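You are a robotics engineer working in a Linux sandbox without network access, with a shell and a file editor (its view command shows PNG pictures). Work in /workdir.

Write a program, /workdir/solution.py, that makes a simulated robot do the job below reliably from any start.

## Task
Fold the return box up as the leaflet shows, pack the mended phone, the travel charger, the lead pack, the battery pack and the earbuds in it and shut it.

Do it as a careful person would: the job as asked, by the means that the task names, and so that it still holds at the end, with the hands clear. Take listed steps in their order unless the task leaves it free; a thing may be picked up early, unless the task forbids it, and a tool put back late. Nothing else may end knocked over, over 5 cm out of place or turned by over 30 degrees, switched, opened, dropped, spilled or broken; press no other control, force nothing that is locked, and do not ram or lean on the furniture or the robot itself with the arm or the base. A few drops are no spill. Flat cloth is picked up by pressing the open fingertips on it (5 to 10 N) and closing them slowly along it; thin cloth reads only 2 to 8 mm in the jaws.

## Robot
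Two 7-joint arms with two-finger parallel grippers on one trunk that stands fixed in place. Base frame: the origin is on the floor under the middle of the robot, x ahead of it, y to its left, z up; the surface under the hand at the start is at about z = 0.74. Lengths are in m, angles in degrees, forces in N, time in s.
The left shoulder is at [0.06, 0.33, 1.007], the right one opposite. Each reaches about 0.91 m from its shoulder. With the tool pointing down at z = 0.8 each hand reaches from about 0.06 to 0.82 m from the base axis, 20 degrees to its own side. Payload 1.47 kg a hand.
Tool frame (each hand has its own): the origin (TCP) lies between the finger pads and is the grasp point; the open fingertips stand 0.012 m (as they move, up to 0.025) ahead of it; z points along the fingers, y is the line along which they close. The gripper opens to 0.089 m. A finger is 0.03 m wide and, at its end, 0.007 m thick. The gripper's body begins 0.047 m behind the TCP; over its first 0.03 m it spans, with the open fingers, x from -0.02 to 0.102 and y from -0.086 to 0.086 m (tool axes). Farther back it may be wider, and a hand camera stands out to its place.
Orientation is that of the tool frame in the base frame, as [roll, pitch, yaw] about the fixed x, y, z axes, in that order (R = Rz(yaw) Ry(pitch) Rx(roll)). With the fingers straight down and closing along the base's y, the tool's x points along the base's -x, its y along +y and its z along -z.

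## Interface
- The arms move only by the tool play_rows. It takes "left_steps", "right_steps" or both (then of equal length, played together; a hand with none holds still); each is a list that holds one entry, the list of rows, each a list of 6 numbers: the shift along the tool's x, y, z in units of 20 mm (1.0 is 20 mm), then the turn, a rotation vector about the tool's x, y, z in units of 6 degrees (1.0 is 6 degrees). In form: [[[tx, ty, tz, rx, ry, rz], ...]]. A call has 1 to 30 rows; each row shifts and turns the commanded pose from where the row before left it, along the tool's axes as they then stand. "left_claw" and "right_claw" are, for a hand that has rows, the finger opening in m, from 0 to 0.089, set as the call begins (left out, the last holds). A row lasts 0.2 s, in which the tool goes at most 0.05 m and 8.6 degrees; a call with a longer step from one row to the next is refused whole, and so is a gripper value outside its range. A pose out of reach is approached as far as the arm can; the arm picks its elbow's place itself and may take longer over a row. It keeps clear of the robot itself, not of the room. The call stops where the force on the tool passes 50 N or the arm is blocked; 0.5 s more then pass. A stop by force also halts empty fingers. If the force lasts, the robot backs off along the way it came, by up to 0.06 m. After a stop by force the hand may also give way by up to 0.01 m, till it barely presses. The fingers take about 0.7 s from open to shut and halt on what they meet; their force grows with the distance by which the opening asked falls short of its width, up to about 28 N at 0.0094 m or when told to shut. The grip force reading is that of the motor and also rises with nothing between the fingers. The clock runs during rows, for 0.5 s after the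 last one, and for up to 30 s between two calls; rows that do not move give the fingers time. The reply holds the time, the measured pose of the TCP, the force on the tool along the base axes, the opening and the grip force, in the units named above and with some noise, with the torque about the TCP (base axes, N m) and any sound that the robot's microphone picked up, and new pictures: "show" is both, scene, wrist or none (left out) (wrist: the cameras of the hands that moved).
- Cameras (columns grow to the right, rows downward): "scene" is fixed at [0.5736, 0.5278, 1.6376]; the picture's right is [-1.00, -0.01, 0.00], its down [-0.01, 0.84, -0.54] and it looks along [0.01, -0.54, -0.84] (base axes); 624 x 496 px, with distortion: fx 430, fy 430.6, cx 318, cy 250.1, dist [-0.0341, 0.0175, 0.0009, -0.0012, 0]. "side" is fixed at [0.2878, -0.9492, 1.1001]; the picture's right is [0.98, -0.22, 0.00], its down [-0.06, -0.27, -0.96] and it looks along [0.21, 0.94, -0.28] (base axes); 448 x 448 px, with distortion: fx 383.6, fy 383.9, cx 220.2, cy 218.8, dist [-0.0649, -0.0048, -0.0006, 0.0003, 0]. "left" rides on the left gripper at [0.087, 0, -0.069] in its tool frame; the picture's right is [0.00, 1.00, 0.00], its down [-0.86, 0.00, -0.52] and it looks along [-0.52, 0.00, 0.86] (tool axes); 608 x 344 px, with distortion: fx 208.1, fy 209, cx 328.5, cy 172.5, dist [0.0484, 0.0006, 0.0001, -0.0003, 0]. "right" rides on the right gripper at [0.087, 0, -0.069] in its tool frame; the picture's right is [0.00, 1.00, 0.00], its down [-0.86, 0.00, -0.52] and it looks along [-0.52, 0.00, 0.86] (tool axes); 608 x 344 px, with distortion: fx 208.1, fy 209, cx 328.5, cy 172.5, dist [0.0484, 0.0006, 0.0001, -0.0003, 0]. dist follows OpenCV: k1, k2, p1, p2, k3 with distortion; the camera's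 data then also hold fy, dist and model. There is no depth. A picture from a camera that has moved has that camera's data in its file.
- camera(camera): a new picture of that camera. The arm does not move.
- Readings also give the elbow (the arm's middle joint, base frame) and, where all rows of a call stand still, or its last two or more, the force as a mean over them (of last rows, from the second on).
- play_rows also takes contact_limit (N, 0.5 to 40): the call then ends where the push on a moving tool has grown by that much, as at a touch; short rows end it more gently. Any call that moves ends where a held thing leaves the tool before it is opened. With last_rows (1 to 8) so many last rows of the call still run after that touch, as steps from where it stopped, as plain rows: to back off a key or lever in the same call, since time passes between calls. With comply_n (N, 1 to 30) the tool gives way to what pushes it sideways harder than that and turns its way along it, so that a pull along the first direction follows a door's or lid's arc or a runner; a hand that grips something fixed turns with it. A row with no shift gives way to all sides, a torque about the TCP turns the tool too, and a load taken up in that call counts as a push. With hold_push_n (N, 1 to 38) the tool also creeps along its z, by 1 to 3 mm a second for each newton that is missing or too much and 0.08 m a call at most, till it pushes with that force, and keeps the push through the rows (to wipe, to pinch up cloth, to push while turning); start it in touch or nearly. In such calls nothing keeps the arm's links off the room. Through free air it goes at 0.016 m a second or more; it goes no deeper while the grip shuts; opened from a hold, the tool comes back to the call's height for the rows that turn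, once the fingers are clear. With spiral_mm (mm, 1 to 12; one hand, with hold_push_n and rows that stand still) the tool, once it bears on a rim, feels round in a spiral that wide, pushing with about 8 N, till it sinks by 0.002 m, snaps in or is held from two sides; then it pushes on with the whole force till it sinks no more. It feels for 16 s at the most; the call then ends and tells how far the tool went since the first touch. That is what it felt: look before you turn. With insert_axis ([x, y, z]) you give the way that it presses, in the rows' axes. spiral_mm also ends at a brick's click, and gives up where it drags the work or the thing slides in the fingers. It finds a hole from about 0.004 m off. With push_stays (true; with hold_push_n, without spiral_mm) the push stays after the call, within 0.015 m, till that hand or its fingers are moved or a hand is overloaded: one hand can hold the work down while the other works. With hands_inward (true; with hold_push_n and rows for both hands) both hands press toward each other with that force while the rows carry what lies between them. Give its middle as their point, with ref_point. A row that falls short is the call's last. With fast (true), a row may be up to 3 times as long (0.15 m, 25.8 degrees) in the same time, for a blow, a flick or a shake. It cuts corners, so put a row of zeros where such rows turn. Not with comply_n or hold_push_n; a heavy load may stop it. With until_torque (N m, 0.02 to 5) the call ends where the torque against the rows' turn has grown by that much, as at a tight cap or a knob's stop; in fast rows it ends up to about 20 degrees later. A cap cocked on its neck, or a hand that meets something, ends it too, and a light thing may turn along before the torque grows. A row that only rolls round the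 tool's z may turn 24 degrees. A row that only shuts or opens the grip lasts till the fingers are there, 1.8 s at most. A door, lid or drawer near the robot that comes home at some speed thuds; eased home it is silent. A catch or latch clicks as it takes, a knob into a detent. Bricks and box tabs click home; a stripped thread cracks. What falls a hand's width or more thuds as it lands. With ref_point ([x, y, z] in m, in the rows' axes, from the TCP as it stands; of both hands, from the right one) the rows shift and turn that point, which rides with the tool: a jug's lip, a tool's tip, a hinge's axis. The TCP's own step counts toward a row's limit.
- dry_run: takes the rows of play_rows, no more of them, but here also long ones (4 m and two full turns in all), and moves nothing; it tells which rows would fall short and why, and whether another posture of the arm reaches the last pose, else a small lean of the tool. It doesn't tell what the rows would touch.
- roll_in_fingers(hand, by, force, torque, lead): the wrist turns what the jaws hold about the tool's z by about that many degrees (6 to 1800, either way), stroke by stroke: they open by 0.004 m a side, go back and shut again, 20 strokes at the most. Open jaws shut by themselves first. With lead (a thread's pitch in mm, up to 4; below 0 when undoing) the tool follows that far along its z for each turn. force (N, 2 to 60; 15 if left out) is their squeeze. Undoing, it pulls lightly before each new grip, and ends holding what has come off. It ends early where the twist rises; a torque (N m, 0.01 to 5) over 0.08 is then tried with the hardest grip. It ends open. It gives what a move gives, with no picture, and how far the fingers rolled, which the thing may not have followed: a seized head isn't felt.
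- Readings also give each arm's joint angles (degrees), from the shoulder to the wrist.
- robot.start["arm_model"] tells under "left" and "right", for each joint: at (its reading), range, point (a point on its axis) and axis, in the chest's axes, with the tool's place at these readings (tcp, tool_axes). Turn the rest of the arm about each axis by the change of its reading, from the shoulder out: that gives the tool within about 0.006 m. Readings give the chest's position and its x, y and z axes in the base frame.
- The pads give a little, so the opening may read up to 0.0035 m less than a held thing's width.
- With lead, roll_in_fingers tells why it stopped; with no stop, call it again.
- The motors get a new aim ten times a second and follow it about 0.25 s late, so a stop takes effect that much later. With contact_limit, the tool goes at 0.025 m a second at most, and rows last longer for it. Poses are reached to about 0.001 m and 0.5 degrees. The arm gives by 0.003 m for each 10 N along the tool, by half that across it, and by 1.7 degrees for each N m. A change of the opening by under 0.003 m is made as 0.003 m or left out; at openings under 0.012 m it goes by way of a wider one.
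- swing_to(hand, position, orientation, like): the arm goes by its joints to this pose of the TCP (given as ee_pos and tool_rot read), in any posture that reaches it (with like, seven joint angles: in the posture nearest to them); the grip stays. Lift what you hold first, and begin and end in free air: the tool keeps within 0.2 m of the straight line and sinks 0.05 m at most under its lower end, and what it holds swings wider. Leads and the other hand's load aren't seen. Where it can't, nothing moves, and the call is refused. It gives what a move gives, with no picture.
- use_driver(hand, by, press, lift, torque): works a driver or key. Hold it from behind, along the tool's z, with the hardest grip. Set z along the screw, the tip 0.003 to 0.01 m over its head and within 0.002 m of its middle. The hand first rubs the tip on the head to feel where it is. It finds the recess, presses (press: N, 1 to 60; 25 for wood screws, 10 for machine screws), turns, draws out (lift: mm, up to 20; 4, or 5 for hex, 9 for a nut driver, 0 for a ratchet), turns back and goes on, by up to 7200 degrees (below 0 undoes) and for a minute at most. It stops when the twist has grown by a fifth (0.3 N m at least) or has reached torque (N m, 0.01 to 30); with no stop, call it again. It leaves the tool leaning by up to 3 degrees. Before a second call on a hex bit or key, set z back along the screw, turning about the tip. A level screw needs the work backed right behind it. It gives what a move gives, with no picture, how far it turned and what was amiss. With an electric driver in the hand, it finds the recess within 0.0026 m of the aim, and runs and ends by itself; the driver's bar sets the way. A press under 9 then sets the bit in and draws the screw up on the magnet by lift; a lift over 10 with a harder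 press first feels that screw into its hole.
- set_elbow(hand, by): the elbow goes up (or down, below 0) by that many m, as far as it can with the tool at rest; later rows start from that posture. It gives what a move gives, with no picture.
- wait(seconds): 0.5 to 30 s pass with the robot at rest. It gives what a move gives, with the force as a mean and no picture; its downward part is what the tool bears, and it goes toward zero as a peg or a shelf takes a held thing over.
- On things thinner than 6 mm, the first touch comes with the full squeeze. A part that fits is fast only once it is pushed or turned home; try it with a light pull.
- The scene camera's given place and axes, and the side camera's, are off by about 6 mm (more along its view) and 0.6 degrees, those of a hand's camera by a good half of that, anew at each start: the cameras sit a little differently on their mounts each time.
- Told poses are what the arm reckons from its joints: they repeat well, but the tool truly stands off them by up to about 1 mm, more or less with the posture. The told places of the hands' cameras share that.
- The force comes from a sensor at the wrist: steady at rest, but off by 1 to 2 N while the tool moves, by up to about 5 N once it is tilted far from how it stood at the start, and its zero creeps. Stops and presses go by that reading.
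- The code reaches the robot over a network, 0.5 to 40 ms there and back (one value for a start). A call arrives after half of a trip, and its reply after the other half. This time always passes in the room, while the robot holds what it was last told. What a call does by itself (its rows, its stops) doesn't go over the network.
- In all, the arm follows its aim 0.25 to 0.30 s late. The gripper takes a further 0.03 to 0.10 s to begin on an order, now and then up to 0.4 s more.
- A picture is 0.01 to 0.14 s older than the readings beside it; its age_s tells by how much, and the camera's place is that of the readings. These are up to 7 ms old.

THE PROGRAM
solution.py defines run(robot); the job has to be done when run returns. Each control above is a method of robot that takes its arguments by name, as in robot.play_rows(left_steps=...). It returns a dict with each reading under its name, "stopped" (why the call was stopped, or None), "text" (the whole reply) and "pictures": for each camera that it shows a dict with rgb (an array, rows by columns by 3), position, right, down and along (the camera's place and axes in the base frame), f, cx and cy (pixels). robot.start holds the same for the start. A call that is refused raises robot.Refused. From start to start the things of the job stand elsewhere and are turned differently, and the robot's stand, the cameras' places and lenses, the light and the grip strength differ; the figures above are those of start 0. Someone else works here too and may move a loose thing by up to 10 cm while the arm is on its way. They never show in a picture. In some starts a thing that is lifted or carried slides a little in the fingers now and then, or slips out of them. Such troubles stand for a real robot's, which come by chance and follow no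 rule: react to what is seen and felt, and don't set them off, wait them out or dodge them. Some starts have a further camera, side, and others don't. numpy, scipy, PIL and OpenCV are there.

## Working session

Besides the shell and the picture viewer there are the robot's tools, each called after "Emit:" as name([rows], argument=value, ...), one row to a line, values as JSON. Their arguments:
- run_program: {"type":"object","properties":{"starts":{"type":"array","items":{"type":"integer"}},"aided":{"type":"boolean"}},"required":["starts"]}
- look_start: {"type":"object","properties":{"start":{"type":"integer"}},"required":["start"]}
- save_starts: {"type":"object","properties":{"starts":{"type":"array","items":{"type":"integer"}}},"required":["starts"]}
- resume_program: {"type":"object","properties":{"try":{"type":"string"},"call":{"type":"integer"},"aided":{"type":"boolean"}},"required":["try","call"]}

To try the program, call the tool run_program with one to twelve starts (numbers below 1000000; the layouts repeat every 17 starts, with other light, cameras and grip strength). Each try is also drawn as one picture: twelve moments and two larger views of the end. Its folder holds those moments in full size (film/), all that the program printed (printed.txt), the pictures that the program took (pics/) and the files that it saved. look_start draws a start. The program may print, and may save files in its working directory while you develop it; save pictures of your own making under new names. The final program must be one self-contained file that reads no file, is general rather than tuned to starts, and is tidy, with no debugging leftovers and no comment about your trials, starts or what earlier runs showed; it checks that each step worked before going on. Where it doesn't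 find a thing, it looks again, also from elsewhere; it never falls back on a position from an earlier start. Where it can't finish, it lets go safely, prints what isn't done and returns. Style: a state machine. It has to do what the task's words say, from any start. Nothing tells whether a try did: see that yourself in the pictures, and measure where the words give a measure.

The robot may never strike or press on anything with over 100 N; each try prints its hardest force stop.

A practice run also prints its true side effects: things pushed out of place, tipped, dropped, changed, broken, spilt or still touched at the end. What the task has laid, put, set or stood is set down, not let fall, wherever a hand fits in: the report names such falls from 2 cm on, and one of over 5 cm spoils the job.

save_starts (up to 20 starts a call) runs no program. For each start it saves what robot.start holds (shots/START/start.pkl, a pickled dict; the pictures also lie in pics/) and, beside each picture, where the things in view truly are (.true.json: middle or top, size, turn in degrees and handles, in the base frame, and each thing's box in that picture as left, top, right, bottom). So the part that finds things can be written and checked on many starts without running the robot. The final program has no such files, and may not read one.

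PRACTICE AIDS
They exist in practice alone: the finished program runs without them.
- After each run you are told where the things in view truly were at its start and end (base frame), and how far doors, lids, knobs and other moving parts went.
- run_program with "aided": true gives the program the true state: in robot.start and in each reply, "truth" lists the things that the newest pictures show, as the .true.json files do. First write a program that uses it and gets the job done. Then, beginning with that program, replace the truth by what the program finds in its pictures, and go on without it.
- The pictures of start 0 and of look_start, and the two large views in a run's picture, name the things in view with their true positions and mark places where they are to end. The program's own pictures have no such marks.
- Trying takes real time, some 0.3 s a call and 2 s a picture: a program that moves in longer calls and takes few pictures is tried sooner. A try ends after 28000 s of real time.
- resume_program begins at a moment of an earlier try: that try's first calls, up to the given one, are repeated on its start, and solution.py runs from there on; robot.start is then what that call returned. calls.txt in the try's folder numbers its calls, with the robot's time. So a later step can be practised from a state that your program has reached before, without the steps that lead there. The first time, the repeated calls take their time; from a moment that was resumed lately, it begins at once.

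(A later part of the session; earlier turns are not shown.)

```bash
cd /workdir && cat src/h_job.py
```

```text
# ---------------------------------------------------------------- the job

class Job:
    """A state machine. After every action LOOK checks the result and chooses the next action."""

    TRIES_PER_STEP = 4
    TROUBLES_ALLOWED = 12
    CREASE_DWELL = 10

    def __init__(self, robot):
        self.robot, self.arms = robot, Arms(robot)
        self.mounts = {hand: np.zeros(6) for hand in HANDS}
        self.box = self.bench = self.place = self.zone = None
        self.folds, self.things, self.packed = {}, {}, set()
        self.steps, self.tries, self.unchecked = list(STEPS), Counter(), False

    @property
    def step(self):
        return self.steps[0]

    def run(self):
        actions = {State.SURVEY: self.survey, State.LOOK: self.look, State.PARK: self.park, State.SLIDE: self.slide,
                   State.SIDE: self.fold_side, State.FRONT_WALL: self.fold_front_wall, State.FOLD: self.fold_panel,
                   State.RAISE_LID: self.raise_lid, State.PACK: self.pack, State.SHUT: self.shut,
                   State.RECOVER: self.recover}
        state = State.SURVEY
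        while state is not State.DONE:
            try:
                state = actions[state]()
            except (Trouble, self.robot.Refused) as trouble:
                print(f'{state.name} ({self.step.name}): {trouble}')
                self.tries['troubles'] += 1
                state = State.RECOVER if self.tries['troubles'] <= self.TROUBLES_ALLOWED else State.DONE
        self.finish()

    def recover(self):
        """Lets go and lifts the hands, one after the other."""
        for hand in sorted(HANDS, key=lambda hand: abs(self.arms.force(hand)[2])):
            self.arms.aim[hand] = self.arms.pose(hand)
            opening = self.arms.opening(hand)
            if opening > 1:
                self.arms.go(hand, jaws=opening + 8, pause=3)
            self.arms.go(hand, self.arms.above(hand, 170), step=25, free=True)
        return State.LOOK if self.bench else State.SURVEY

    def finish(self):
        try:
            if self.steps:
                print('Not done:', ', '.join(step.name for step in self.steps))
                self.recover()
            self.arms.move({hand: [REST[hand]] for hand in HANDS}, free=True)
        except (Trouble, self.robot.Refused) as trouble:
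            print(f'The hands did not reach their rest: {trouble}')

    # ------------------------------------------------------------ moving about the box

    def follow(self, hand, *poses, **options):
        return self.arms.go(hand, *(self.box @ pose for pose in poses), **options)

    def together(self, ways, jaws=None, **options):
        return self.arms.move({hand: [self.box @ pose for pose in way] for hand, way in ways.items()}, jaws, **options)

    def felt(self, hand):
        return self.arms.force(hand) @ self.box[:3, :3]

    def lift(self, height):
        self.arms.move({hand: [self.arms.above(hand, height)] for hand in HANDS}, free=True)

    # ------------------------------------------------------------ looking

    def view(self, hand, picture=None):
        picture = picture or self.arms.picture(hand)
        return View(picture, self.arms.pose(hand), self.arms.opening(hand), self.mounts[hand])

    def views_from(self, poses):
        self.arms.move({hand: [pose] for hand, pose in poses.items()}, dict.fromkeys(poses, 0), pause=2, free=True)
        return [self.view(hand) for hand in poses]

    def level_at(self, spot):
        """The height at which a thing would lie at a spot, or None where none can."""
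        if within(PANELS['floor'].outline, carry(inverse(self.box), [spot]))[0]:
            return CARD
        if self.bench is None:
            return 0 if 200 < spot[0] < 900 and abs(spot[1]) < 600 else None
        return 0 if spot[0] > self.bench.edge and self.bench.room(spot * (1, 1, 0)) > -15 else None

    def notice(self, views):
        for name in THINGS:
            pose = find_thing(views, name, self.level_at)
            phone = self.things.get('mended phone') if name == 'travel charger' else None
            if pose is not None and (phone is None or gap(pose[:3, 3], *thing_block('mended phone', phone)) > 5):
                self.things[name] = pose

    def track(self, ignoring=()):
        """Follows the box through the small shifts that working on it brings about."""
        box = refit_box([self.view(hand) for hand in HANDS], self.box, self.folds,
                        [name for name in PANELS if name not in ignoring])
        if box is None:
            raise Trouble('the box is not where it was')
        self.box = box

    def wide_views(self):
        return self.views_from(REST) + self.views_from(FAR_LOOKOUT)

    def survey(self):
        """Finds the blank, the things and the bench's room, and how the hand cameras sit on their mounts."""
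        start = self.robot.start['pictures']
        views = [self.view(hand, None if self.tries['troubles'] else start.get(hand)) for hand in HANDS]
        for hand in sorted(HANDS, key=lambda hand: SIGN[hand] * self.arms.aim[hand][1, 3]):
            self.arms.swing(hand, REST[hand])
        views += self.wide_views()
        self.box = find_box(views, {})
        if self.box is None:
            raise Trouble('the blank is not in sight')
        for poses in (LOOKOUT, *CLOSE_UPS):
            views += self.views_from({hand: self.box @ poses[hand] for hand in HANDS})
        self.box = fit_box(views, self.box, {}, (9, 4, 2), mounts=list(self.mounts.values()))
        if agreement(views, self.box, {}) < 0.6:
            raise Trouble('the blank does not show clearly')
        self.notice(views[2:8])
        self.bench = Bench(views, self.box, self.things)
        return State.LOOK

    def overview(self):
        self.lift(100)
        views = self.views_from({hand: self.box @ LOOKOUT[hand] for hand in HANDS})
        for hand in HANDS:
            if self.arms.is_cramped(hand):
                self.arms.swing(hand, self.box @ LOOKOUT[hand])
        return [self.bench.cropped(view) for view in views]

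    def locate(self, views):
        """Measures the box's pose, and the creases that were last worked on. Tells whether it could."""
        expected = {name: angles[0] for name, angles in self.step.folds.items()} if self.unchecked else {}
        for has_strayed in (False, True):
            box = scan_places(views, self.box, self.folds) if has_strayed else self.box
            box = refit_box(views, box, {**self.folds, **scan_folds(views, box, self.folds, expected)})
            if box is not None:
                self.folds.update(scan_folds(views, box, self.folds, expected))
                self.box, self.unchecked = fit_box(views, box, self.folds, (3, 2)), False
                return True
        return False

    def step_is_done(self):
        if self.step.state is State.PACK:
            return self.packed == set(THINGS)
        return all(self.is_folded(name) for name in self.step.folds)

    def is_folded(self, name):
        return self.folds.get(name, 0) >= self.step.folds[name][1]

    def is_in_berth(self, name):
        if name not in self.things:
            return False
        away, turned = mismatch(self.box @ berth_of(name), self.things[name])
        return away < 5 and turned < 8

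    def look(self):
        views = self.overview()
        if not self.locate(views) and not self.locate(views + [self.bench.cropped(view) for view in self.wide_views()]):
            raise Trouble('the box is not in sight')
        self.things.update({name: self.box @ berth_of(name) for name in self.packed})
        if self.step.state is not State.SHUT:
            self.notice(views)
            self.packed = {name for name in THINGS if self.is_in_berth(name)}
        if self.step_is_done():
            self.steps.pop(0)
        if not self.steps or self.tries[self.step.name] >= self.TRIES_PER_STEP:
            return State.DONE
        loose = {name: pose for name, pose in self.things.items() if name not in self.packed}
        may_slide = self.is_upright('left side') and not self.folds.get('back wall') and self.tries['slide', self.step.name] < 3
        self.place = choose_place(self.box, self.folds, self.steps, self.bench, loose) if may_slide else self.box
        self.zone = work_zone(self.box, self.place, self.folds, self.step)
        if in_the_way(self.zone, loose):
            return State.PARK
        if self.place is not self.box:
            return State.SLIDE
        if self.step.folds:
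            self.tries[self.step.name] += 1
            self.unchecked = True
        return self.step.state

    def is_upright(self, name):
        return self.folds.get(name, 0) > 70

    # ------------------------------------------------------------ folding

    def hold(self, fold):
        """Holds the blank down with one hand and brings the other over the panel's edge."""
        holder, beside = OTHER[fold.hand], fold.crease.beside
        self.together({holder: [raised(fold.hold, height) for height in (90, 25, 11, 5)],
                       fold.hand: [beside(90), beside(30)]}, dict.fromkeys(HANDS, 0))
        self.arms.press(holder, fold.force, self.box[:3, :3] @ fold.drift)

    def bench_level(self, hand, crease, zero):
        """The aim's height at which the fingertip beside a panel just touches the bench."""
        for level in (-0.5, -1.5):
            self.follow(hand, crease.beside(level), pause=2)
            push = (self.felt(hand) - zero)[2]
            if push > 0.8:
                return level + excess(push, 1.2) / 3.3
        return 0.3

    def engage(self, hand, crease, preload, level=None):
        """Pushes a fingertip straight against a flat panel's cut edge, so that friction will take the edge along.

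        Returns the shift of the hand's aim that gives this push, and the force as it reads without any.
        """
        if self.follow(hand, crease.beside(3), contact_limit=6):
            raise Trouble('something lies beside the panel')
        self.follow(hand, pause=2)
        zero = self.felt(hand)
        if level is None:
            level = self.bench_level(hand, crease, zero)
            shift = level * UP - crease.outward * preload / 1.7
        else:
            shift = level * UP
        self.follow(hand, crease.at(crease.span + 3, level), shifted(crease.at(crease.span, 0), shift), pause=2)
        for _ in range(3):
            force = self.felt(hand) - zero
            error = (force - crease.outward * preload) * (1, 1, 0)
            if length(error) < 2 and force[2] < 3:
                break
            shift += error / 2.2 + UP * excess(force[2], 1.5) / 4
            self.follow(hand, shifted(crease.at(crease.span, 0), shift), pause=2)
        return shift, zero

    def bend(self, name):
        """Breaks a panel's crease by its edge, gets under the edge and bends the panel over."""
        hand, crease, *_, preload, peak = FOLDS[name]
        span, grip = crease.span, crease.span - 9
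        self.track()
        for attempt in range(3):
            if attempt or self.folds.get(name, 0) < 12:
                shift, zero = self.engage(hand, crease, preload + 2 * attempt)
                self.follow(hand, *(shifted(crease.arc(angle, span), shift * (1 + angle / 250))
                                    for angle in (3, 8, 15, 23, 32)), pause=1)
            self.follow(hand, crease.beside(16), crease.beside(5), crease.beside(2), pause=2)
            zero = self.felt(hand)
            self.follow(hand, *(crease.at(span * cos(angle) - np.interp(angle, (45, 90), (5, 0)),
                                          max(1.5, span * sin(angle) - 9))
                                for angle in (15, 22, 30, 38, 48, 58, 70, 82)), pause=2)
            if length(self.felt(hand) - zero) > 1.2:
                break
            self.follow(hand, crease.at(10, span + 12), crease.beside(span + 12), crease.beside(30))
        else:
            raise Trouble(f'the {name} does not come up')
        self.follow(hand, *(crease.arc(angle, grip) for angle in (*np.arange(95, peak - 8, 13), peak - 7, peak)), pause=1)
        if peak > 120:
            self.arms.wait(self.CREASE_DWELL)
        self.follow(hand, *(crease.arc(angle, grip) for angle in np.arange(peak - 18, 100, -18)),
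                    crease.arc(85, span - 4), crease.arc(72, span + 3), raised(crease.arc(72, span + 20), 75), pause=1)

    def fold_panel(self):
        self.hold(FOLDS[self.step.name])
        self.bend(self.step.name)
        return State.LOOK

    def fold_side(self):
        """Stands a side up and bends both its ears inward."""
        name, hand = self.step.name, FOLDS[self.step.name].hand
        self.hold(FOLDS[name])
        if not self.is_folded(name):
            self.bend(name)
        for ear in EARS:
            if not self.is_folded(f'{hand} {ear} ear'):
                start = behind_ear(hand, ear, -45)
                self.arms.go(hand, self.arms.above(hand, 75))
                self.follow(hand, raised(start, 75), raised(start, 22), start,
                            *(behind_ear(hand, ear, angle) for angle in np.linspace(-30, EAR_PEAKS[ear], 12)))
                self.arms.wait(4)
                self.follow(hand, *(behind_ear(hand, ear, angle) for angle in (125, 108, 90, 72)),
                            raised(behind_ear(hand, ear, 72), 75))
        return State.LOOK

    def fold_front_wall(self):
        """Stands the front wall up, rolls its inner half over the ears and clicks the tabs into the floor."""
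        self.hold(FOLDS['front wall'])
        zero = self.raise_front_wall()
        self.roll_inner_wall(zero)
        self.click_tabs()
        return State.LOOK

    def raise_front_wall(self):
        """Kinks the wall by its edge so that the edge stays up, then pushes it upright. Returns the force's zero."""
        hand, crease, *_, preload, _ = FOLDS['front wall']

        def arc(angle, shortening, shift):
            radius = crease.span - shortening
            return shifted(crease.at(radius * cos(angle), radius * sin(angle)), shift)

        self.track(ignoring=FRONT_PANELS[1:] if self.tries['front wall'] > 1 else ())
        shift, zero = self.engage(hand, crease, preload)
        self.follow(hand, *(arc(angle, np.interp(angle, (0, 5, 12, 20, 26, 30), (0, 1, 4, 8, 12, 19)), shift)
                            for angle in (2, 5, 8, 12, 16, 20, 23, 26, 28, 30)), pause=4)
        self.follow(hand, arc(20, 0, 0), crease.at(crease.span + 8, 28), pause=2)
        self.track(ignoring=FRONT_PANELS)
        shift, zero = self.engage(hand, crease, 6, level=1.5)
        self.follow(hand, *(arc(angle, np.interp(angle, (0, 12, 22, 29, 38, 50), (0, 6, 12, 19, 23.5, 26.5)),
                                shift * np.interp(angle, (12, 29), (1, 0)))
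                            for angle in (3, 7, 12, 17, 22, 26, 29, 29, 33, 38, 44, 50, 60, 70, 80, 90, 100, 108)), pause=2)
        if length(self.felt(hand) - zero) < 0.8:
            raise Trouble('the front wall does not come up')
        self.track(ignoring=FRONT_PANELS)
        return zero

    def roll_inner_wall(self, zero):
        """Bends the inner wall over with shut jaws, as an open fingertip would curl, then closes the jaws on both walls."""
        self.follow('left', astride(-40, 62), astride(-35, 52), astride(-31, 43), step=5)
        self.arms.wait(3)
        self.follow('left', astride(-31, 50), astride(-31, 58), pause=1)
        for u, height, opening, lean in ((-31, 58, 52, 0), (-28, 56, 52, 20), (-25, 49, 48, 20), (-23, 40, 45, 20),
                                         (-26, 31, 41, 18), (-33, 25, 32, 14), (-39, 23, 25, 8), (-46, 21, 18, 3),
                                         (-51, 20, 12, 0)):
            self.follow('left', astride(u, height, opening, lean), jaws=opening, pause=2)
            if (self.felt('left') - zero)[2] > 30 or self.arms.opening('left') > opening + 8:
                raise Trouble('the inner wall does not go down')
        self.follow('left', astride(-58.5, 20), jaws=0, pause=4)
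        if not 5 < self.arms.opening('left') < 12.5:
            raise Trouble('the inner wall does not close up')

    def click_tabs(self):
        """Presses the wall's top while the jaws ease off, so that the tabs slide over their slots and drop in."""
        self.arms.go('right', self.arms.above('right', 70), free=True)
        self.follow('right', raised(WALL_PRESS, 70), WALL_PRESS)
        self.arms.press('right', 35)
        for opening in (11, 14, 36):
            self.follow('left', jaws=opening, pause=3)
        self.arms.go('left', self.arms.above('left', 100), free=True)
        self.arms.go('right', self.arms.above('right', 100), free=True)

    def raise_lid(self):
        """Takes the lid by a wing and swings it up far enough for the back wall to stay raised."""
        self.together({'right': [raised(FLOOR_HOLD, height) for height in (90, 25, 11, 5)],
                       'left': [lifted_wing(0, 90), lifted_wing(0, 50)]}, {'right': 0, 'left': 30})
        self.arms.press('right', 15)
        start = self.folds.get('back wall', 0)
        self.follow('left', lifted_wing(start, 50), lifted_wing(start, 20), lifted_wing(start), pause=1)
        self.follow('left', jaws=0, pause=3)
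        self.follow('left', *(lifted_wing(angle) for angle in np.linspace(start, 84, 11)))
        self.arms.wait(2)
        self.follow('left', *(lifted_wing(angle) for angle in (72, 60, 50, 42)))
        self.follow('left', jaws=30, pause=3)
        self.follow('left', lifted_wing(42, 50), fingertip((100, 130, 170), attitude(0)))
        return State.LOOK

    def slide(self):
        """Takes the box by its left side and slides it to where the next step can be done."""
        self.tries['slide', self.step.name] += 1
        self.follow('left', shifted(SIDE_GRIP, 60 * UP), jaws=30)
        self.arms.go('right', REST['right'])
        self.follow('left', SIDE_GRIP, pause=1)
        self.follow('left', jaws=0, pause=3)
        if not 0.3 < self.arms.opening('left') < 6:
            raise Trouble('the side is not between the fingers')
        way = [planar(*values) for values in np.linspace(place_of(self.box), place_of(self.place), 6)]
        self.arms.go('left', *(shifted(box @ SIDE_GRIP, UP) for box in way), step=12, pause=1)
        self.box = self.place
        self.follow('left', jaws=30, pause=3)
        return State.LOOK

    # ------------------------------------------------------------ carrying things

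    def blocks_beside(self, name):
        return [thing_block(other, pose) for other, pose in self.things.items() if other != name]

    def plan(self, name, goals):
        return plan_transfer(name, self.things[name], goals, self.bench,
                             self.blocks_beside(name) + box_blocks(self.box, self.folds))

    def parking_plan(self, name):
        zone = np.r_[self.zone, carry(self.box, box_points(self.folds)), carry(self.place, box_points(self.folds))]
        return self.plan(name, parking_goals(name, self.things[name], self.box, zone, self.bench, self.blocks_beside(name)))

    def packing_plan(self, name):
        direct = self.plan(name, [(0, self.box @ berth_of(name) @ planar(0, 0, turn)) for turn in (0, 180)])
        if direct.cost < 20 or self.tries['carry', name] > 1:
            return direct
        return min(direct, self.parking_plan(name), key=lambda transfer: transfer.cost)

    def park(self):
        loose = {name: pose for name, pose in self.things.items() if name not in self.packed}
        return self.transfer(in_the_way(self.zone, loose)[0], self.parking_plan)

    def pack(self):
        name = next(name for name in THINGS if name not in self.packed)
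        if name not in self.things:
            self.search(name)
        return self.transfer(name, self.packing_plan)

    def search(self, name):
        for x, y, lean in ((380, 150, 0), (420, 380, -15), (520, 200, -36), (480, 380, -36)):
            self.notice(self.views_from({hand: fingertip((x, y * SIGN[hand], 230), attitude(0, lean)) for hand in HANDS}))
            if name in self.things:
                return
        raise Trouble(f'the {name} is not in sight')

    def gate(self, tool):
        """A tool pose drawn forward of the lid and the leaflet, where the hand has room to turn."""
        return shifted(tool, -excess(carry(inverse(self.box), tool[:3, 3])[0], 10) * self.box[:3, 0])

    def approach(self, name, plan_for):
        """Brings the open jaws over a thing, following it if it turns out to lie elsewhere."""
        for _ in range(4):
            transfer, known = plan_for(name), self.things.pop(name)
            hand, tool = transfer.hand, known @ transfer.grip
            self.lift(APPROACH_HEIGHT)
            high = raised(tool, APPROACH_HEIGHT)
            self.arms.go(OTHER[hand], REST[OTHER[hand]])
            self.arms.go(hand, raised(self.gate(high), 150), high, raised(tool, HOVER_HEIGHT),
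                         jaws=transfer.width + 16, pause=2, free=True)
            seen = find_thing([self.view(hand)], name, self.level_at)
            if seen is None:
                raise Trouble(f'the {name} is not where it was')
            self.things[name] = min((seen @ planar(0, 0, turn) for turn in (0, 180)), key=lambda pose: length(pose - known))
            away, turned = mismatch(known, seen)
            if away < 8 and turned < 10:
                return transfer
        raise Trouble(f'the {name} does not lie still')

    def transfer(self, name, plan_for):
        """Picks a thing up and sets it down at the goal of a plan."""
        _, hand, width, grip, goal = self.approach(name, plan_for)
        self.tries['carry', name] += 1
        source = self.things.pop(name)
        tool = source @ grip
        self.arms.go(hand, raised(tool, 45), raised(tool, THINGS[name].size[2] + 10))
        if self.arms.go(hand, tool, contact_limit=6):
            raise Trouble(f'the fingers met something on the way down to the {name}')
        self.arms.go(hand, jaws=0, pause=4)
        if abs(self.arms.opening(hand) - width) > 5:
            raise Trouble(f'the {name} is not between the fingers')
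        self.check_load(hand, name, grip)
        try:
            lifted = shifted(tool, 57 * UP)
            self.arms.go(hand, lifted, self.gate(lifted), shifted(goal @ grip, 55 * UP), pause=2, holding=True)
            self.check_load(hand, name, grip)
            self.set_down(hand, goal @ grip, width)
        except Slipped:
            raise
        except Trouble:
            self.arms.go(hand, self.arms.above(hand, HOVER_HEIGHT), shifted(tool, 57 * UP), holding=True)
            self.set_down(hand, tool, width)
            raise
        self.things[name] = goal
        return State.LOOK

    def check_load(self, hand, name, grip):
        self.view(hand)

    def set_down(self, hand, tool, width):
        self.arms.go(hand, shifted(tool, 50 * UP), shifted(tool, 26 * UP), holding=True)
        self.arms.go(hand, shifted(tool, -1.5 * UP), contact_limit=3, holding=True)
        if (self.arms.pose(hand) - tool)[2, 3] > 9:
            raise Trouble('something is in the way of the load')
        self.arms.go(hand, jaws=width + 5, pause=3)
        self.arms.go(hand, self.arms.above(hand, 80), pause=1, free=True)

    # ------------------------------------------------------------ shutting

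    def shut(self):
        """One hand pushes the lid over; the other keeps the box from sliding, then tucks the flap in."""
        self.together({'left': [lid_pusher(205, 175)], 'right': [tucker(-75, 120, -22)]},
                      {'left': 0, 'right': TUCK_OPENING})
        self.together({'left': [lid_pusher(205, 100), lid_pusher(195, 70)],
                       'right': [tucker(-75, 40, -22), tucker(-63.5, 40, -22)]})
        self.follow('left', *(lid_pusher(59.5 + 159 * cos(angle), 159 * sin(angle) - 25) for angle in range(40, 91, 10)))
        self.follow('left', *(on_lid(angle, radius) for angle, radius in
                              ((10, 80), (20, 75), (30, 68), (40, 60), (50, 55), (56, 50), (60, 50))), pause=1)
        self.check_push('left', 15)
        hinge_u, _, hinge_height = LID_HINGE + rotation((0, -60, 0)) @ (0, 0, LID_DEPTH)
        self.follow('right', tucker(-90, 45, -22), tucker(-85, 78))
        self.follow('right', *(tucker(hinge_u - FLAP_DEPTH * sin(angle) - CARD / 2,
                                      max(54, hinge_height + FLAP_DEPTH * cos(angle) - 12))
                               for angle in (113, 122, 130, 138, 146, 154, 162)), pause=1)
        self.check_push('right', 20)
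        for angle, u in ((66, -49), (72, -49), (78, -51)):
            self.together({'left': [on_lid(angle, 50)], 'right': [tucker(u, 54)]}, pause=1)
            self.check_push('left', 25)
        self.follow('right', tucker(-65, 56), tucker(-65, 85))
        self.follow('left', on_lid(84, 50))
        self.follow('right', tucker(-38, 85), tucker(-38, 65), tucker(-38, 56))
        self.arms.press('right', 12)
        self.follow('left', lid_pusher(0, 100, 25))
        self.arms.wait(8)
        return State.LOOK

    def check_push(self, hand, limit):
        if length(self.arms.force(hand)) > limit:
            raise Trouble('the lid jams')


def run(robot):
    Job(robot).run()
```

```bash
cd /workdir && cat src/a_geometry.py src/b_arms.py
```

```text
"""Folds a flat mailer blank into a box, packs five things in it and shuts the lid.

Lengths are in mm, angles in degrees, forces in N. The world frame is the robot's base frame
lifted onto the bench. In the box frame u runs from the front wall to the lid, v to the left
and z up, from the middle of the box's floor.
"""
import enum
import itertools
from collections import Counter, namedtuple

import cv2
import numpy as np
from scipy.optimize import least_squares
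from scipy.spatial import cKDTree
from scipy.spatial.transform import Rotation

BENCH_HEIGHT = 740.0
HANDS = ('left', 'right')
SIGN = {'left': 1, 'right': -1}
OTHER = {'left': 'right', 'right': 'left'}


class Trouble(Exception):
    """A step did not go as intended."""


# ---------------------------------------------------------------- frames

def cos(degrees):
    return np.cos(np.radians(degrees))


def sin(degrees):
    return np.sin(np.radians(degrees))


def unit(vectors):
    vectors = np.asarray(vectors, float)
    return vectors / np.maximum(np.linalg.norm(vectors, axis=-1, keepdims=True), 1e-9)


def rotation(vector):
    return Rotation.from_rotvec(np.radians(vector)).as_matrix()


def frame(position=(0, 0, 0), axes=np.eye(3)):
    result = np.eye(4)
    result[:3, :3], result[:3, 3] = axes, position
    return result


def planar(x, y, yaw):
    return frame((x, y, 0), ((cos(yaw), -sin(yaw), 0), (sin(yaw), cos(yaw), 0), (0, 0, 1)))


def yaw_of(pose):
    return np.degrees(np.arctan2(pose[1, 0], pose[0, 0]))


def place_of(pose):
    return np.array([pose[0, 3], pose[1, 3], yaw_of(pose)])


def shifted(pose, by):
    return frame(by) @ pose


def hinged(point, axis, angle):
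    """The motion that turns about a line."""
    axes = rotation(np.multiply(axis, angle))
    return frame(point - axes @ point, axes)


def carry(pose, points):
    """Points taken along by a pose, or by each of a stack of poses."""
    origin = pose[:3, 3] if pose.ndim == 2 else pose[..., None, :3, 3]
    return np.asarray(points, float) @ np.swapaxes(pose[..., :3, :3], -1, -2) + origin


def corners(*spans):
    return np.array(list(itertools.product(*spans)), float)


def lattice(spans, pitch):
    """Points that fill a block, its corners among them."""
    return corners(*(np.linspace(a, b, 1 + int(np.ceil(abs(b - a) / pitch))) for a, b in spans))


def gap(points, pose, low, high):
    """The distance of points from a block, negative inside it."""
    local = carry(inverse(pose), points)
    beyond = np.maximum(low - local, local - high)
    return length(np.maximum(beyond, 0), axis=-1) + np.minimum(beyond.max(-1), 0)


def excess(value, limit):
    return np.maximum(value - limit, 0)


inverse = np.linalg.inv
length = np.linalg.norm


# ---------------------------------------------------------------- the hand

FINGER_HALF_WIDTH = 14.7
FINGER_THICKNESS = 7.0
EASY_REACH = 615.0
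EASY_TWIST = 152.0
SHOULDERS = {hand: np.array([60.0, 330.0 * sign, 1007 - BENCH_HEIGHT]) for hand, sign in SIGN.items()}


def tip_depth(opening):
    """How far the fingertips stand ahead of the TCP; they swing on 55 mm links."""
    return np.sqrt(55.0 ** 2 - (opening / 2 - 9.0) ** 2) - 29.9


def attitude(heading, lean_u=0.0, lean_v=0.0):
    """Fingers down, camera toward `heading`, wrist leaning toward +u and +v."""
    return rotation((-lean_v, lean_u, 0)) @ rotation((0, 0, heading)) @ np.diag([1.0, -1.0, -1.0])


def bearing(poses, hand):
    """The direction from the shoulder to the tool."""
    way = poses[..., :3, 3] - SHOULDERS[hand]
    return np.degrees(np.arctan2(way[..., 1], way[..., 0]))


def twist(poses, hand):
    """How far the wrist is turned from the middle of its range."""
    heading = np.degrees(np.arctan2(poses[..., 1, 0], poses[..., 0, 0]))
    return (heading - bearing(poses, hand) + 180) % 360 - 180


def angles_of(pose, hand):
    """The inverse of `attitude`, with the heading in the range that this wrist can turn through."""
    up = -pose[:3, 2]
    lean_u, lean_v = unit(up[:2]) * np.degrees(np.arctan2(length(up[:2]), up[2]))
    heading = yaw_of(rotation((-lean_v, lean_u, 0)).T @ pose[:3, :3])
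    lowest = bearing(pose, hand) - 180
    return np.array([(heading - lowest) % 360 + lowest, lean_u, lean_v])


def fingertip(point, axes, opening=0.0, edge=(0.0, 0.0)):
    """The tool pose that puts the fingertips' middle, or the given edge of them, at a point."""
    return frame(np.subtract(point, axes @ (*edge, tip_depth(opening))), axes)


def raised(pose, height):
    """A tool pose, lifted until its fingertips are at least at that height."""
    return shifted(pose, excess(height, carry(pose, (0, 0, tip_depth(0)))[2]) * UP)


def finger_blocks(opening):
    """Corner points, in the tool frame, of each finger's pad and of its knuckle."""
    tip, inner = tip_depth(opening), opening / 2
    blocks = []
    for sign in (-1, 1):
        blocks.append(corners((-15, 15), (sign * inner, sign * (inner + 11)), (tip, tip - 36)))
        blocks.append(np.r_[corners((-16, 16), (sign * inner, sign * (inner + 13)), (tip - 33,)),
                            corners((-19, 19), (sign * inner / 4, sign * (inner + 35)), (tip - 54, -47))])
    return blocks


def hand_outline(opening, pitch):
    """Points, in the tool frame, that fill the fingers, the gripper's body and the camera."""
    tip, inner = tip_depth(opening), opening / 2
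    wide = max(55.0, inner + 42)
    blocks = [((-19, 19), (-inner - 33, inner + 33), (tip - 54, tip - 64)),
              ((-22, 35), (-wide, wide), (-47, -82)), ((-52, 0), (-36, 36), (-82, -120)),
              ((50, 110), (-20, 20), (-62, -100))]
    for sign in (-1, 1):
        blocks += [((-15, 15), (sign * inner, sign * (inner + 8)), (tip, tip - 20)),
                   ((-15, 15), (sign * inner, sign * (inner + 13)), (tip - 30, tip - 42))]
    return np.concatenate([lattice(block, pitch) for block in blocks])


def stretch(poses, hand):
    """The distance from the shoulder to the wrist joint that tool poses ask for."""
    along = poses[..., :3, 2]
    arm = poses[..., :3, 3] - 247 * along - SHOULDERS[hand]
    across = unit(arm - along * np.sum(arm * along, -1, keepdims=True))
    return length(arm - 76 * across, axis=-1)


def strain(poses, hand, spare=0.0):
    """By how much tool poses go beyond what the arm does with ease."""
    return excess(stretch(poses, hand), EASY_REACH - spare) + excess(abs(twist(poses, hand)), EASY_TWIST - spare / 2)


# ---------------------------------------------------------------- the box and the things

CARD = 2.7
Panel = namedtuple('Panel', 'parent hinge outward outline')
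UP = np.array([0.0, 0.0, 1.0])


def panel(parent, outward, outline):
    """A panel of the flat blank; its outline begins on the crease that joins it to its parent."""
    outline = np.array(outline, float)
    return Panel(parent, np.r_[outline[0], CARD / 2], np.r_[outward, 0.0], outline)


def strip(parent, near, far):
    """A panel that lies across the blank, from (u, half width) at its crease to its far edge."""
    return panel(parent, (np.sign(near[0]), 0),
                 [(near[0], -near[1]), near, far, (far[0], -far[1])])


def blank_panels():
    panels = {
        'floor': strip(None, (-61.5, 111.5), (61.5, 111.5)),
        'front wall': strip('floor', (-61.5, 113), (-108.5, 113)),
        'wall top': strip('front wall', (-108.5, 112), (-115.4, 112)),
        'inner wall': strip('wall top', (-115.4, 109), (-160.4, 106.4)),
        'back wall': strip('floor', (61.5, 111), (108.7, 111)),
        'lid': strip('back wall', (108.7, 107.8), (221.4, 107.8)),
        'flap': strip('lid', (221.4, 102.2), (259.8, 90.3)),
    }
    for hand, sign in SIGN.items():
        def mirrored(*points):
            return np.array(points) * (1, sign)
        side = f'{hand} side'
        panels[side] = panel('floor', (0, sign), mirrored(
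            (-58, 111.5), (58, 111.5), (58, 158.7), (-58, 158.7)))
        panels[f'{hand} front ear'] = panel(side, (-1, 0), mirrored(
            (-58, 114.5), (-58, 156.7), (-98, 156.7), (-118.2, 146.5), (-118.2, 114.5)))
        panels[f'{hand} back ear'] = panel(side, (1, 0), mirrored(
            (58, 114.5), (58, 156.7), (92.5, 156.7), (112.7, 146.5), (112.7, 114.5)))
        panels[f'{hand} wing'] = panel('lid', (0, sign), mirrored(
            (115, 107.8), (214.8, 107.8), (199.7, 146), (157, 146), (138.8, 136.4), (122.8, 124.3), (116.3, 116)))
        panels[f'{hand} tab'] = panel('inner wall', (-1, 0), mirrored(
            (-160.4, 45), (-160.4, 78), (-163.4, 78), (-163.4, 45)))
    return panels


PANELS = blank_panels()


def panel_frames(folds):
    """Where each panel's flat coordinates lie in the box frame, given the creases' angles."""
    frames = {None: np.eye(4)}
    for name, part in PANELS.items():
        frames[name] = frames[part.parent]
        if folds.get(name):
            frames[name] = frames[name] @ hinged(part.hinge, np.cross(part.outward, UP), folds[name])
    return frames


def within(outline, points):
    """Which points lie in a convex outline."""
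    edges = np.roll(outline, -1, 0) - outline
    offsets = points[:, None, :2] - outline
    turns = edges[:, 0] * offsets[..., 1] - edges[:, 1] * offsets[..., 0]
    return np.all(turns >= 0, 1) | np.all(turns <= 0, 1)


def box_points(folds):
    """Points spread over all panels, in the box frame."""
    frames, points = panel_frames(folds), []
    for name, part in PANELS.items():
        grid = lattice(zip(part.outline.min(0), part.outline.max(0)), 25)
        flat = np.r_[grid[within(part.outline, grid)], part.outline]
        points.append(carry(frames[name], np.c_[flat, np.full(len(flat), CARD / 2)]))
    return np.concatenate(points)


def box_blocks(box, folds):
    """Each panel but the floor as a block: pose, low corner, high corner."""
    frames = panel_frames(folds)
    return [(box @ frames[name], np.r_[part.outline.min(0), 0], np.r_[part.outline.max(0), CARD])
            for name, part in PANELS.items() if part.parent]


# size: between the jaws, along the pads, high. rounding: of the upright edges and of the others.
# berth: its u and v in the box and the direction in which the jaws close on it there.
Kind = namedtuple('Kind', 'size rounding berth')
THINGS = {
    'mended phone': Kind((44, 98, 16), (7, 1), (24, 0, 0)),
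    'travel charger': Kind((42, 36, 23), (3, 2), (-23, 31, 90)),
    'earbuds': Kind((48, 38, 22), (6, 6), (-23.5, -29, 90)),
    'lead pack': Kind((68, 38, 20), (0.5, 0.5), (3, -78, 0)),
    'battery pack': Kind((58, 40, 17), (0.5, 0.5), (2, 77.5, 0)),
}


def hull_of(kind):
    """Points that span a thing's shape, about the middle of its underside."""
    (width, depth, height), (corner, bevel) = kind.size, kind.rounding
    angles = np.r_[0:360:90][:, None] + np.linspace(0.01, 89.99, 4)
    ring = np.stack([cos(angles), sin(angles)], -1).reshape(-1, 2)
    centres = np.sign(ring) * (width / 2 - corner, depth / 2 - corner)
    return np.array([(*point, height / 2 + end * (height / 2 - bevel * (1 - sin(slope))))
                     for end in (-1, 1) for slope in (0, 35, 70)
                     for point in centres + ring * (corner - bevel * (1 - cos(slope)))])


HULLS = {name: hull_of(kind) for name, kind in THINGS.items()}


def thing_block(name, pose):
    size = np.array(THINGS[name].size, float)
    return pose, size * (-0.5, -0.5, 0), size * (0.5, 0.5, 1)


def berth_of(name):
    return shifted(planar(*THINGS[name].berth), CARD * UP)


def mismatch(pose, other):
    """How far apart two poses of a thing are, and how far turned; a half turn counts as none."""
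    x, y, yaw = place_of(inverse(pose) @ other)
    return np.hypot(x, y), abs((yaw + 90) % 180 - 90)


# ---------------------------------------------------------------- the arms

class Slipped(Trouble):
    """What a hand held has left its fingers."""


class Arms:
    """Moves both hands through tool poses and keeps the newest readings."""

    ROW_SHIFT, ROW_TURN, ROWS_PER_CALL = 45.0, 8.2, 30

    def __init__(self, robot):
        self.robot = robot
        self.reading = dict(robot.start)
        self.aim = {hand: self.pose(hand) for hand in HANDS}
        self.clicks = 0

    def pose(self, hand):
        position = np.multiply(self.reading[f'{hand}_ee_pos'], 1000) - BENCH_HEIGHT * UP
        return frame(position, Rotation.from_euler('xyz', self.reading[f'{hand}_tool_rot'], degrees=True).as_matrix())

    def force(self, hand):
        return np.array(self.reading[f'{hand}_force'], float)

    def opening(self, hand):
        return 1000 * self.reading[f'{hand}_width']

    def note(self, reply):
        self.reading.update(reply)
        self.clicks += sum(line.count('click') for line in reply['text'].splitlines() if line.startswith('heard'))
        return reply

    def wait(self, seconds):
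        self.note(self.robot.wait(seconds=seconds))

    def picture(self, hand):
        return self.note(self.robot.camera(camera=hand))['pictures'][hand]

    def paths(self, ways, step):
        """Cuts the hands' ways into equally many rows that keep within the robot's limits."""
        legs = max(map(len, ways.values()))
        paths = {hand: [self.aim[hand]] for hand in ways}
        for leg in range(legs):
            ends = {}
            for hand, way in ways.items():
                ends[hand] = [np.r_[pose[:3, 3], angles_of(pose, hand)]
                              for pose in (paths[hand][-1], way[min(leg, len(way) - 1)])]
            rows = max(max(length(b[:3] - a[:3]) / step, length(b[3:] - a[3:]) / self.ROW_TURN)
                       for a, b in ends.values())
            rows = max(1, int(np.ceil(rows - 1e-6)))
            while True:
                pieces = {hand: [frame(x[:3], attitude(*x[3:])) for x in np.linspace(a, b, rows + 1)]
                          for hand, (a, b) in ends.items()}
                if all(6 * length(self.row(a, b)[3:]) < 8.55
                       for piece in pieces.values() for a, b in zip(piece, piece[1:])):
                    break
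                rows += 1
            for hand, piece in pieces.items():
                paths[hand] += piece[1:]
        return paths

    @staticmethod
    def row(start, end):
        step = inverse(start) @ end
        turn = np.degrees(Rotation.from_matrix(step[:3, :3]).as_rotvec())
        return [float(x) for x in np.r_[step[:3, 3] / 20, turn / 6]]

    def move(self, ways, jaws=None, pause=0, step=ROW_SHIFT, free=False, holding=False, **options):
        """Plays ways (hand: list of poses), then `pause` still rows. Tells whether a touch ended it.

        `free` says that the ways end in free air, where falling short does no harm and aim and true pose
        can be brought into step.
        """
        jaws = jaws or {}
        paths = self.paths({**{hand: [self.aim[hand]] for hand in jaws}, **ways}, step)
        for path in paths.values():
            path += [path[-1]] * pause
        options.update({f'{hand}_claw': float(np.clip(width, 0, 89)) / 1000 for hand, width in jaws.items()})
        done, total = 0, len(next(iter(paths.values()))) - 1
        while done < total:
            last = min(total, done + self.ROWS_PER_CALL)
            for hand, path in paths.items():
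                options[f'{hand}_steps'] = [[self.row(*path[i:i + 2]) for i in range(done, last)]]
            reply = self.note(self.robot.play_rows(**options))
            short = 'out of reach' in reply['text']
            for hand, path in paths.items():
                self.aim[hand] = path[last]
            if reply['stopped'] or short or 'hold_push_n' in options or (free and last == total):
                self.aim.update({hand: self.pose(hand) for hand in paths})
            if 'held thing' in str(reply['stopped']):
                if holding:
                    raise Slipped('the load left the fingers')
                rest = {hand: path[last:] for hand, path in paths.items()}
                return self.move(rest, free=free)
            if reply['stopped'] and 'contact_limit' in options:
                return True
            if reply['stopped'] or (short and not free):
                raise Trouble(f'the arm was held up: {reply["stopped"] or "out of reach"}')
            done = last
        return False

    def go(self, hand, *poses, jaws=None, **options):
        way = list(poses) or [self.aim[hand]]
        return self.move({hand: way}, None if jaws is None else {hand: jaws}, **options)

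    def swing(self, hand, pose):
        """Goes to a pose by the joints, which leaves the elbow up and the wrist unwound."""
        like = [15 - SIGN[hand] * bearing(pose, hand), 5, -15, 115, 0, 60, SIGN[hand] * twist(pose, hand)]
        self.note(self.robot.swing_to(
            hand=hand, position=((pose[:3, 3] + BENCH_HEIGHT * UP) / 1000).tolist(), like=[float(x) for x in like],
            orientation=Rotation.from_matrix(pose[:3, :3]).as_euler('xyz', degrees=True).tolist()))
        self.aim[hand] = self.pose(hand)

    def is_cramped(self, hand):
        joints = self.reading[f'{hand}_joint angles']
        return joints[1] < -50 or abs(joints[2]) > 70 or abs(joints[4]) > 80

    def above(self, hand, height):
        return raised(self.aim[hand], height)

    def press(self, hand, force, drift=(0, 0, 0)):
        """Presses down and keeps the push on. The hand draws back as the arm's give would creep outward."""
        pose = self.aim[hand]
        back = unit((SHOULDERS[hand] - pose[:3, 3]) * (1, 1, 0)) * force * 0.175 + drift
        self.go(hand, *[shifted(pose, back * share) for share in (0, 0, 0, 0.33, 0.67, 1)], pause=2,
                hold_push_n=force, push_stays=True, insert_axis=[float(x) for x in -pose[2, :3]])
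```

```bash
cd /workdir && cat dbg.py exp/s1.py exp/stop.py seg.sh sl.sh
```

```text
# ================================================================ practice recorder (not part of the program)
import inspect, pickle, builtins, traceback
np.set_printoptions(precision=1, suppress=True, linewidth=200)
def say(*a):
    with open('log.txt', 'a') as f: builtins.print(*a, file=f)
def print(*a):
    say('PRINT', *a); builtins.print(*a)
class Recorder:
    def __init__(s, robot):
        s.r = robot; s.Refused = robot.Refused; s.start = robot.start; s.calls = []; s.truth = {}; s.fresh = set(); s.last = {}; s.jobs = {}
        s.keep('start', {}, robot.start)
    def box(s):
        b = s.truth.get('return box')
        if not b: return None
        return planar(b['centre'][0] * 1000, b['centre'][1] * 1000, (b['yaw'] + 180) % 180 - 90)
    def thing(s, n):
        t = s.truth[n]; return frame((t['centre'][0] * 1000, t['centre'][1] * 1000, (t['centre'][2] - t['size'][2] / 2) * 1000 - 740), rotation((0, 0, t['yaw'])))
    def keep(s, name, args, o):
        s.last.update(o); tr = o.get('truth')
        if tr:
            if isinstance(tr, dict): tr = tr.get('things', tr)
            s.fresh = {t['name'] for t in tr}; s.truth.update({t['name']: t for t in tr})
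        c = {**s.last, 'pictures': None, **o}
        c['pictures'] = {k: {**p, 'rgb': cv2.imencode('.png', np.asarray(p['rgb']))[1]} for k, p in (o.get('pictures') or {}).items()}
        s.calls.append((name, args, c, dict(s.truth)))
    def state(s):
        ab = lambda k: ''.join(w[0] for w in k.split()[2:]).upper()
        B = s.box()
        if B is None: return ''
        return '| ' + ' '.join(f"{ab(k)}{t['now']:.0f}" for k, t in s.truth.items() if 'now' in t and abs(t['now']) > 0.5 and k in s.fresh) + ' B(%.0f,%.0f,%.0f)' % tuple(place_of(B))
    def __getattr__(s, name):
        def call(**args):
            st = [f for f in inspect.stack(0)[1:] if not isinstance(f.frame.f_locals.get('self'), Arms) and not f.function.startswith('<') and f.function not in ('follow', 'together', 'g', 'view', 'lift', 'views_from')]
            o = getattr(s.r, name)(**args); s.keep(name, args, o)
            if name == 'camera': return o
            job = next((f.frame.f_locals['self'] for f in st if isinstance(f.frame.f_locals.get('self'), Job)), None)
            B = getattr(job, 'box', None)
            if B is None: B = np.eye(4)
            msg = f"#{BASE + len(s.calls) - 1} {o['clock']:.0f}s {st[0].function}:{st[0].lineno}"
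            for h in HANDS:
                if name == 'play_rows' and h + '_steps' not in args: continue
                P = frame(np.array(s.last[h + '_ee_pos']) * 1000 - (0, 0, 740), Rotation.from_euler('xyz', s.last[h + '_tool_rot'], degrees=True).as_matrix())
                w = s.last[h + '_width'] * 1000; p = carry(inverse(B) @ P, (0, 0, tip_depth(w))); F = B[:3, :3].T @ s.last[h + '_force']
                msg += f" {h[0].upper()}({p[0]:.0f},{p[1]:.0f},{p[2]:.1f}) F({F[0]:.0f},{F[1]:.0f},{F[2]:.0f})" + (f" w{w:.1f}" if w > 1 else '')
            extra = [l[:140] for l in o['text'].split('\n') if l and not l.startswith(('clock', 'left_', 'right_', 'chest', 'left joints allow', 'right joints allow', 'picture'))]
            if name != 'camera': say(msg, *extra, s.state())
            return o
        return call
    def dump(s):
        pickle.dump(s.calls, open('calls.pkl', 'wb')); pickle.dump(s.jobs, open('jobs.pkl', 'wb'))
def true_folds():
    return {(k[11:].replace('lid ', '') if k != 'return box lid' else 'lid'): t['now'] for k, t in REC.truth.items() if 'now' in t}
ASSIST = False
BASE = 0
def wrap(name, after):
    f = getattr(Job, name)
    def g(self, *a, **k):
        r = f(self, *a, **k)
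        if REC.truth: after(self, r, *a)
        return r
    setattr(Job, name, g)
def _box(tag):
    def after(self, r, *a):
        e = place_of(inverse(REC.box()) @ self.box); tf = true_folds()
        bad = {k: (round(self.folds.get(k, 0)), round(v)) for k, v in tf.items() if abs(self.folds.get(k, 0) - v) > 8}
        say(f'  {tag} {self.step.name} err', e, {k: v for k, v in bad.items() if 'ear' not in k or abs(v[0] - v[1]) > 20}, '' if r is not False else 'FAILED')
        if ASSIST:
            if length(e[:2]) > 3 or abs(e[2]) > 1.5: say('  ASSIST box', tag, self.step.name, e); self.box = REC.box()
            if tag == 'locate':
                for k, (nom, least) in self.step.folds.items():
                    if (self.folds.get(k, 0) >= least) != (tf[k] >= least): say('  ASSIST fold', k, self.folds.get(k, 0), tf[k]); self.folds[k] = tf[k]
    return after
wrap('track', _box('track')); wrap('locate', _box('locate'))
def _things(self, r, *a):
    say('  things', {n[:4]: '%.0f,%.0f' % mismatch(p, REC.thing(n)) for n, p in self.things.items() if n in REC.truth})
wrap('notice', _things)
def _grip(self, r, hand, name, grip):
    T = self.arms.pose(hand); th = REC.thing(name)
    say('  inhand', name, 'slide (tool axes)', T[:3, :3].T @ (th[:3, 3] - (T @ inverse(grip))[:3, 3]), 'tilt', REC.truth[name]['tilt'], 'w %.1f' % self.arms.opening(hand))
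wrap('check_load', _grip)
wrap('transfer', lambda self, r, name, p: say('  placed', name, place_of(inverse(self.things[name]) @ REC.thing(name)), 'tilt', REC.truth[name]['tilt']))
wrap('plan', lambda self, r, name, g: say('  plan', name, f'{r.cost:.0f}', r.hand, r.width, angles_of(self.things[name] @ r.grip, r.hand), place_of(r.goal)))
_look = Job.look
def look(self):
    st = _look(self)
    say('STATE', st.name, self.steps and self.step.name, 'call', BASE + len(REC.calls) - 1, f"{REC.last['clock']:.0f}s", place_of(self.box), '->' if st in (State.SLIDE, State.PARK) else '', place_of(self.place) if st in (State.SLIDE, State.PARK) else '', [np.round(REC.last[h + '_joint angles']).astype(int).tolist() for h in HANDS])
    REC.jobs[BASE + len(REC.calls) - 1] = (st.name, pickle.dumps({k: (v.__dict__ if k == 'bench' else [t.name for t in v] if k == 'steps' else v) for k, v in self.__dict__.items() if k not in ('robot', 'arms')}))
    return st
Job.look = look
_run = run
def run(robot):
    global REC
    REC = Recorder(robot)
    try: _run(REC)
    except Exception: say(traceback.format_exc())
    finally: REC.dump()
def _run(robot):
    Job.go_on = _go; Job(robot).go_on()
def _go(self):
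    j = self
    j.arms.wait(0.5); j.box = REC.box()
    hand, crease, *_, preload, _ = FOLDS['front wall']
    def arc(angle, shortening, shift):
        radius = crease.span - shortening
        return shifted(crease.at(radius * cos(angle), radius * sin(angle)), shift)
    shift, zero = j.engage(hand, crease, 6, level=1.5)
    say('shift', shift)
    j.follow(hand, *(arc(angle, np.interp(angle, (0, 12, 22), (0, 6, 12)), shift) for angle in (3, 7, 12, 17, 22)), pause=2)
    for out, z in ((72, 40), (61, 44), (50, 44), (39, 42), (34, 53), (24, 63), (8, 69), (-10, 69), (-22, 66)):
        j.follow(hand, crease.at(out, z), pause=2)
    for u, h in ((-37, 59), (-32, 51), (-29, 43)):
        j.follow('left', astride(u, h), pause=2)
    j.arms.wait(3)
    j.follow('left', astride(-31, 50), astride(-31, 58), pause=1)
    for u, height, opening, lean in ((-31, 58, 52, 0), (-28, 56, 52, 20), (-25, 49, 48, 20), (-24, 40, 44, 20),
                                         (-27, 31, 40, 18), (-33, 25, 32, 14), (-39, 22, 25, 8), (-46, 20, 18, 3),
                                         (-51, 20, 12, 0)):
        j.follow('left', astride(u, height, opening, lean), jaws=opening, pause=2)
    j.follow('left', astride(-58.5, 20), jaws=0, pause=4)
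_l2 = Job.look
def look(self):
    st = _l2(self)
    return State.DONE if self.steps and self.step.name == 'left wing' or self.tries['troubles'] > 1 else st
Job.look = look
#!/bin/bash
# seg.sh RUN STATE_PATTERN [n]: the n-th stretch of the log that begins with that STATE line
awk -v pat="^STATE $2" -v n=${3:-1} '$0~pat{k++; if(k==n){p=1; print substr($0,1,70); next}} /^STATE/{if(p){print substr($0,1,70); exit}} p' $1/log.txt | sed 's/ [a-z_]*:[0-9]* / /; s/ [LR]BE[0-9-]*//g; s/-0,/0,/g; s/-0)/0)/g' | cut -c1-${W:-170}
#!/bin/bash
# compact log: sl.sh RUN [from] [to]
sed -n "${2:-1},${3:-999}p" $1/log.txt | sed 's/ [a-z_]*:[0-9]* / /; s/ [LR]BE[0-9-]*//g; s/\[\[.*//; s/-0,/0,/g; s/-0)/0)/g' | cut -c1-${W:-170}
```

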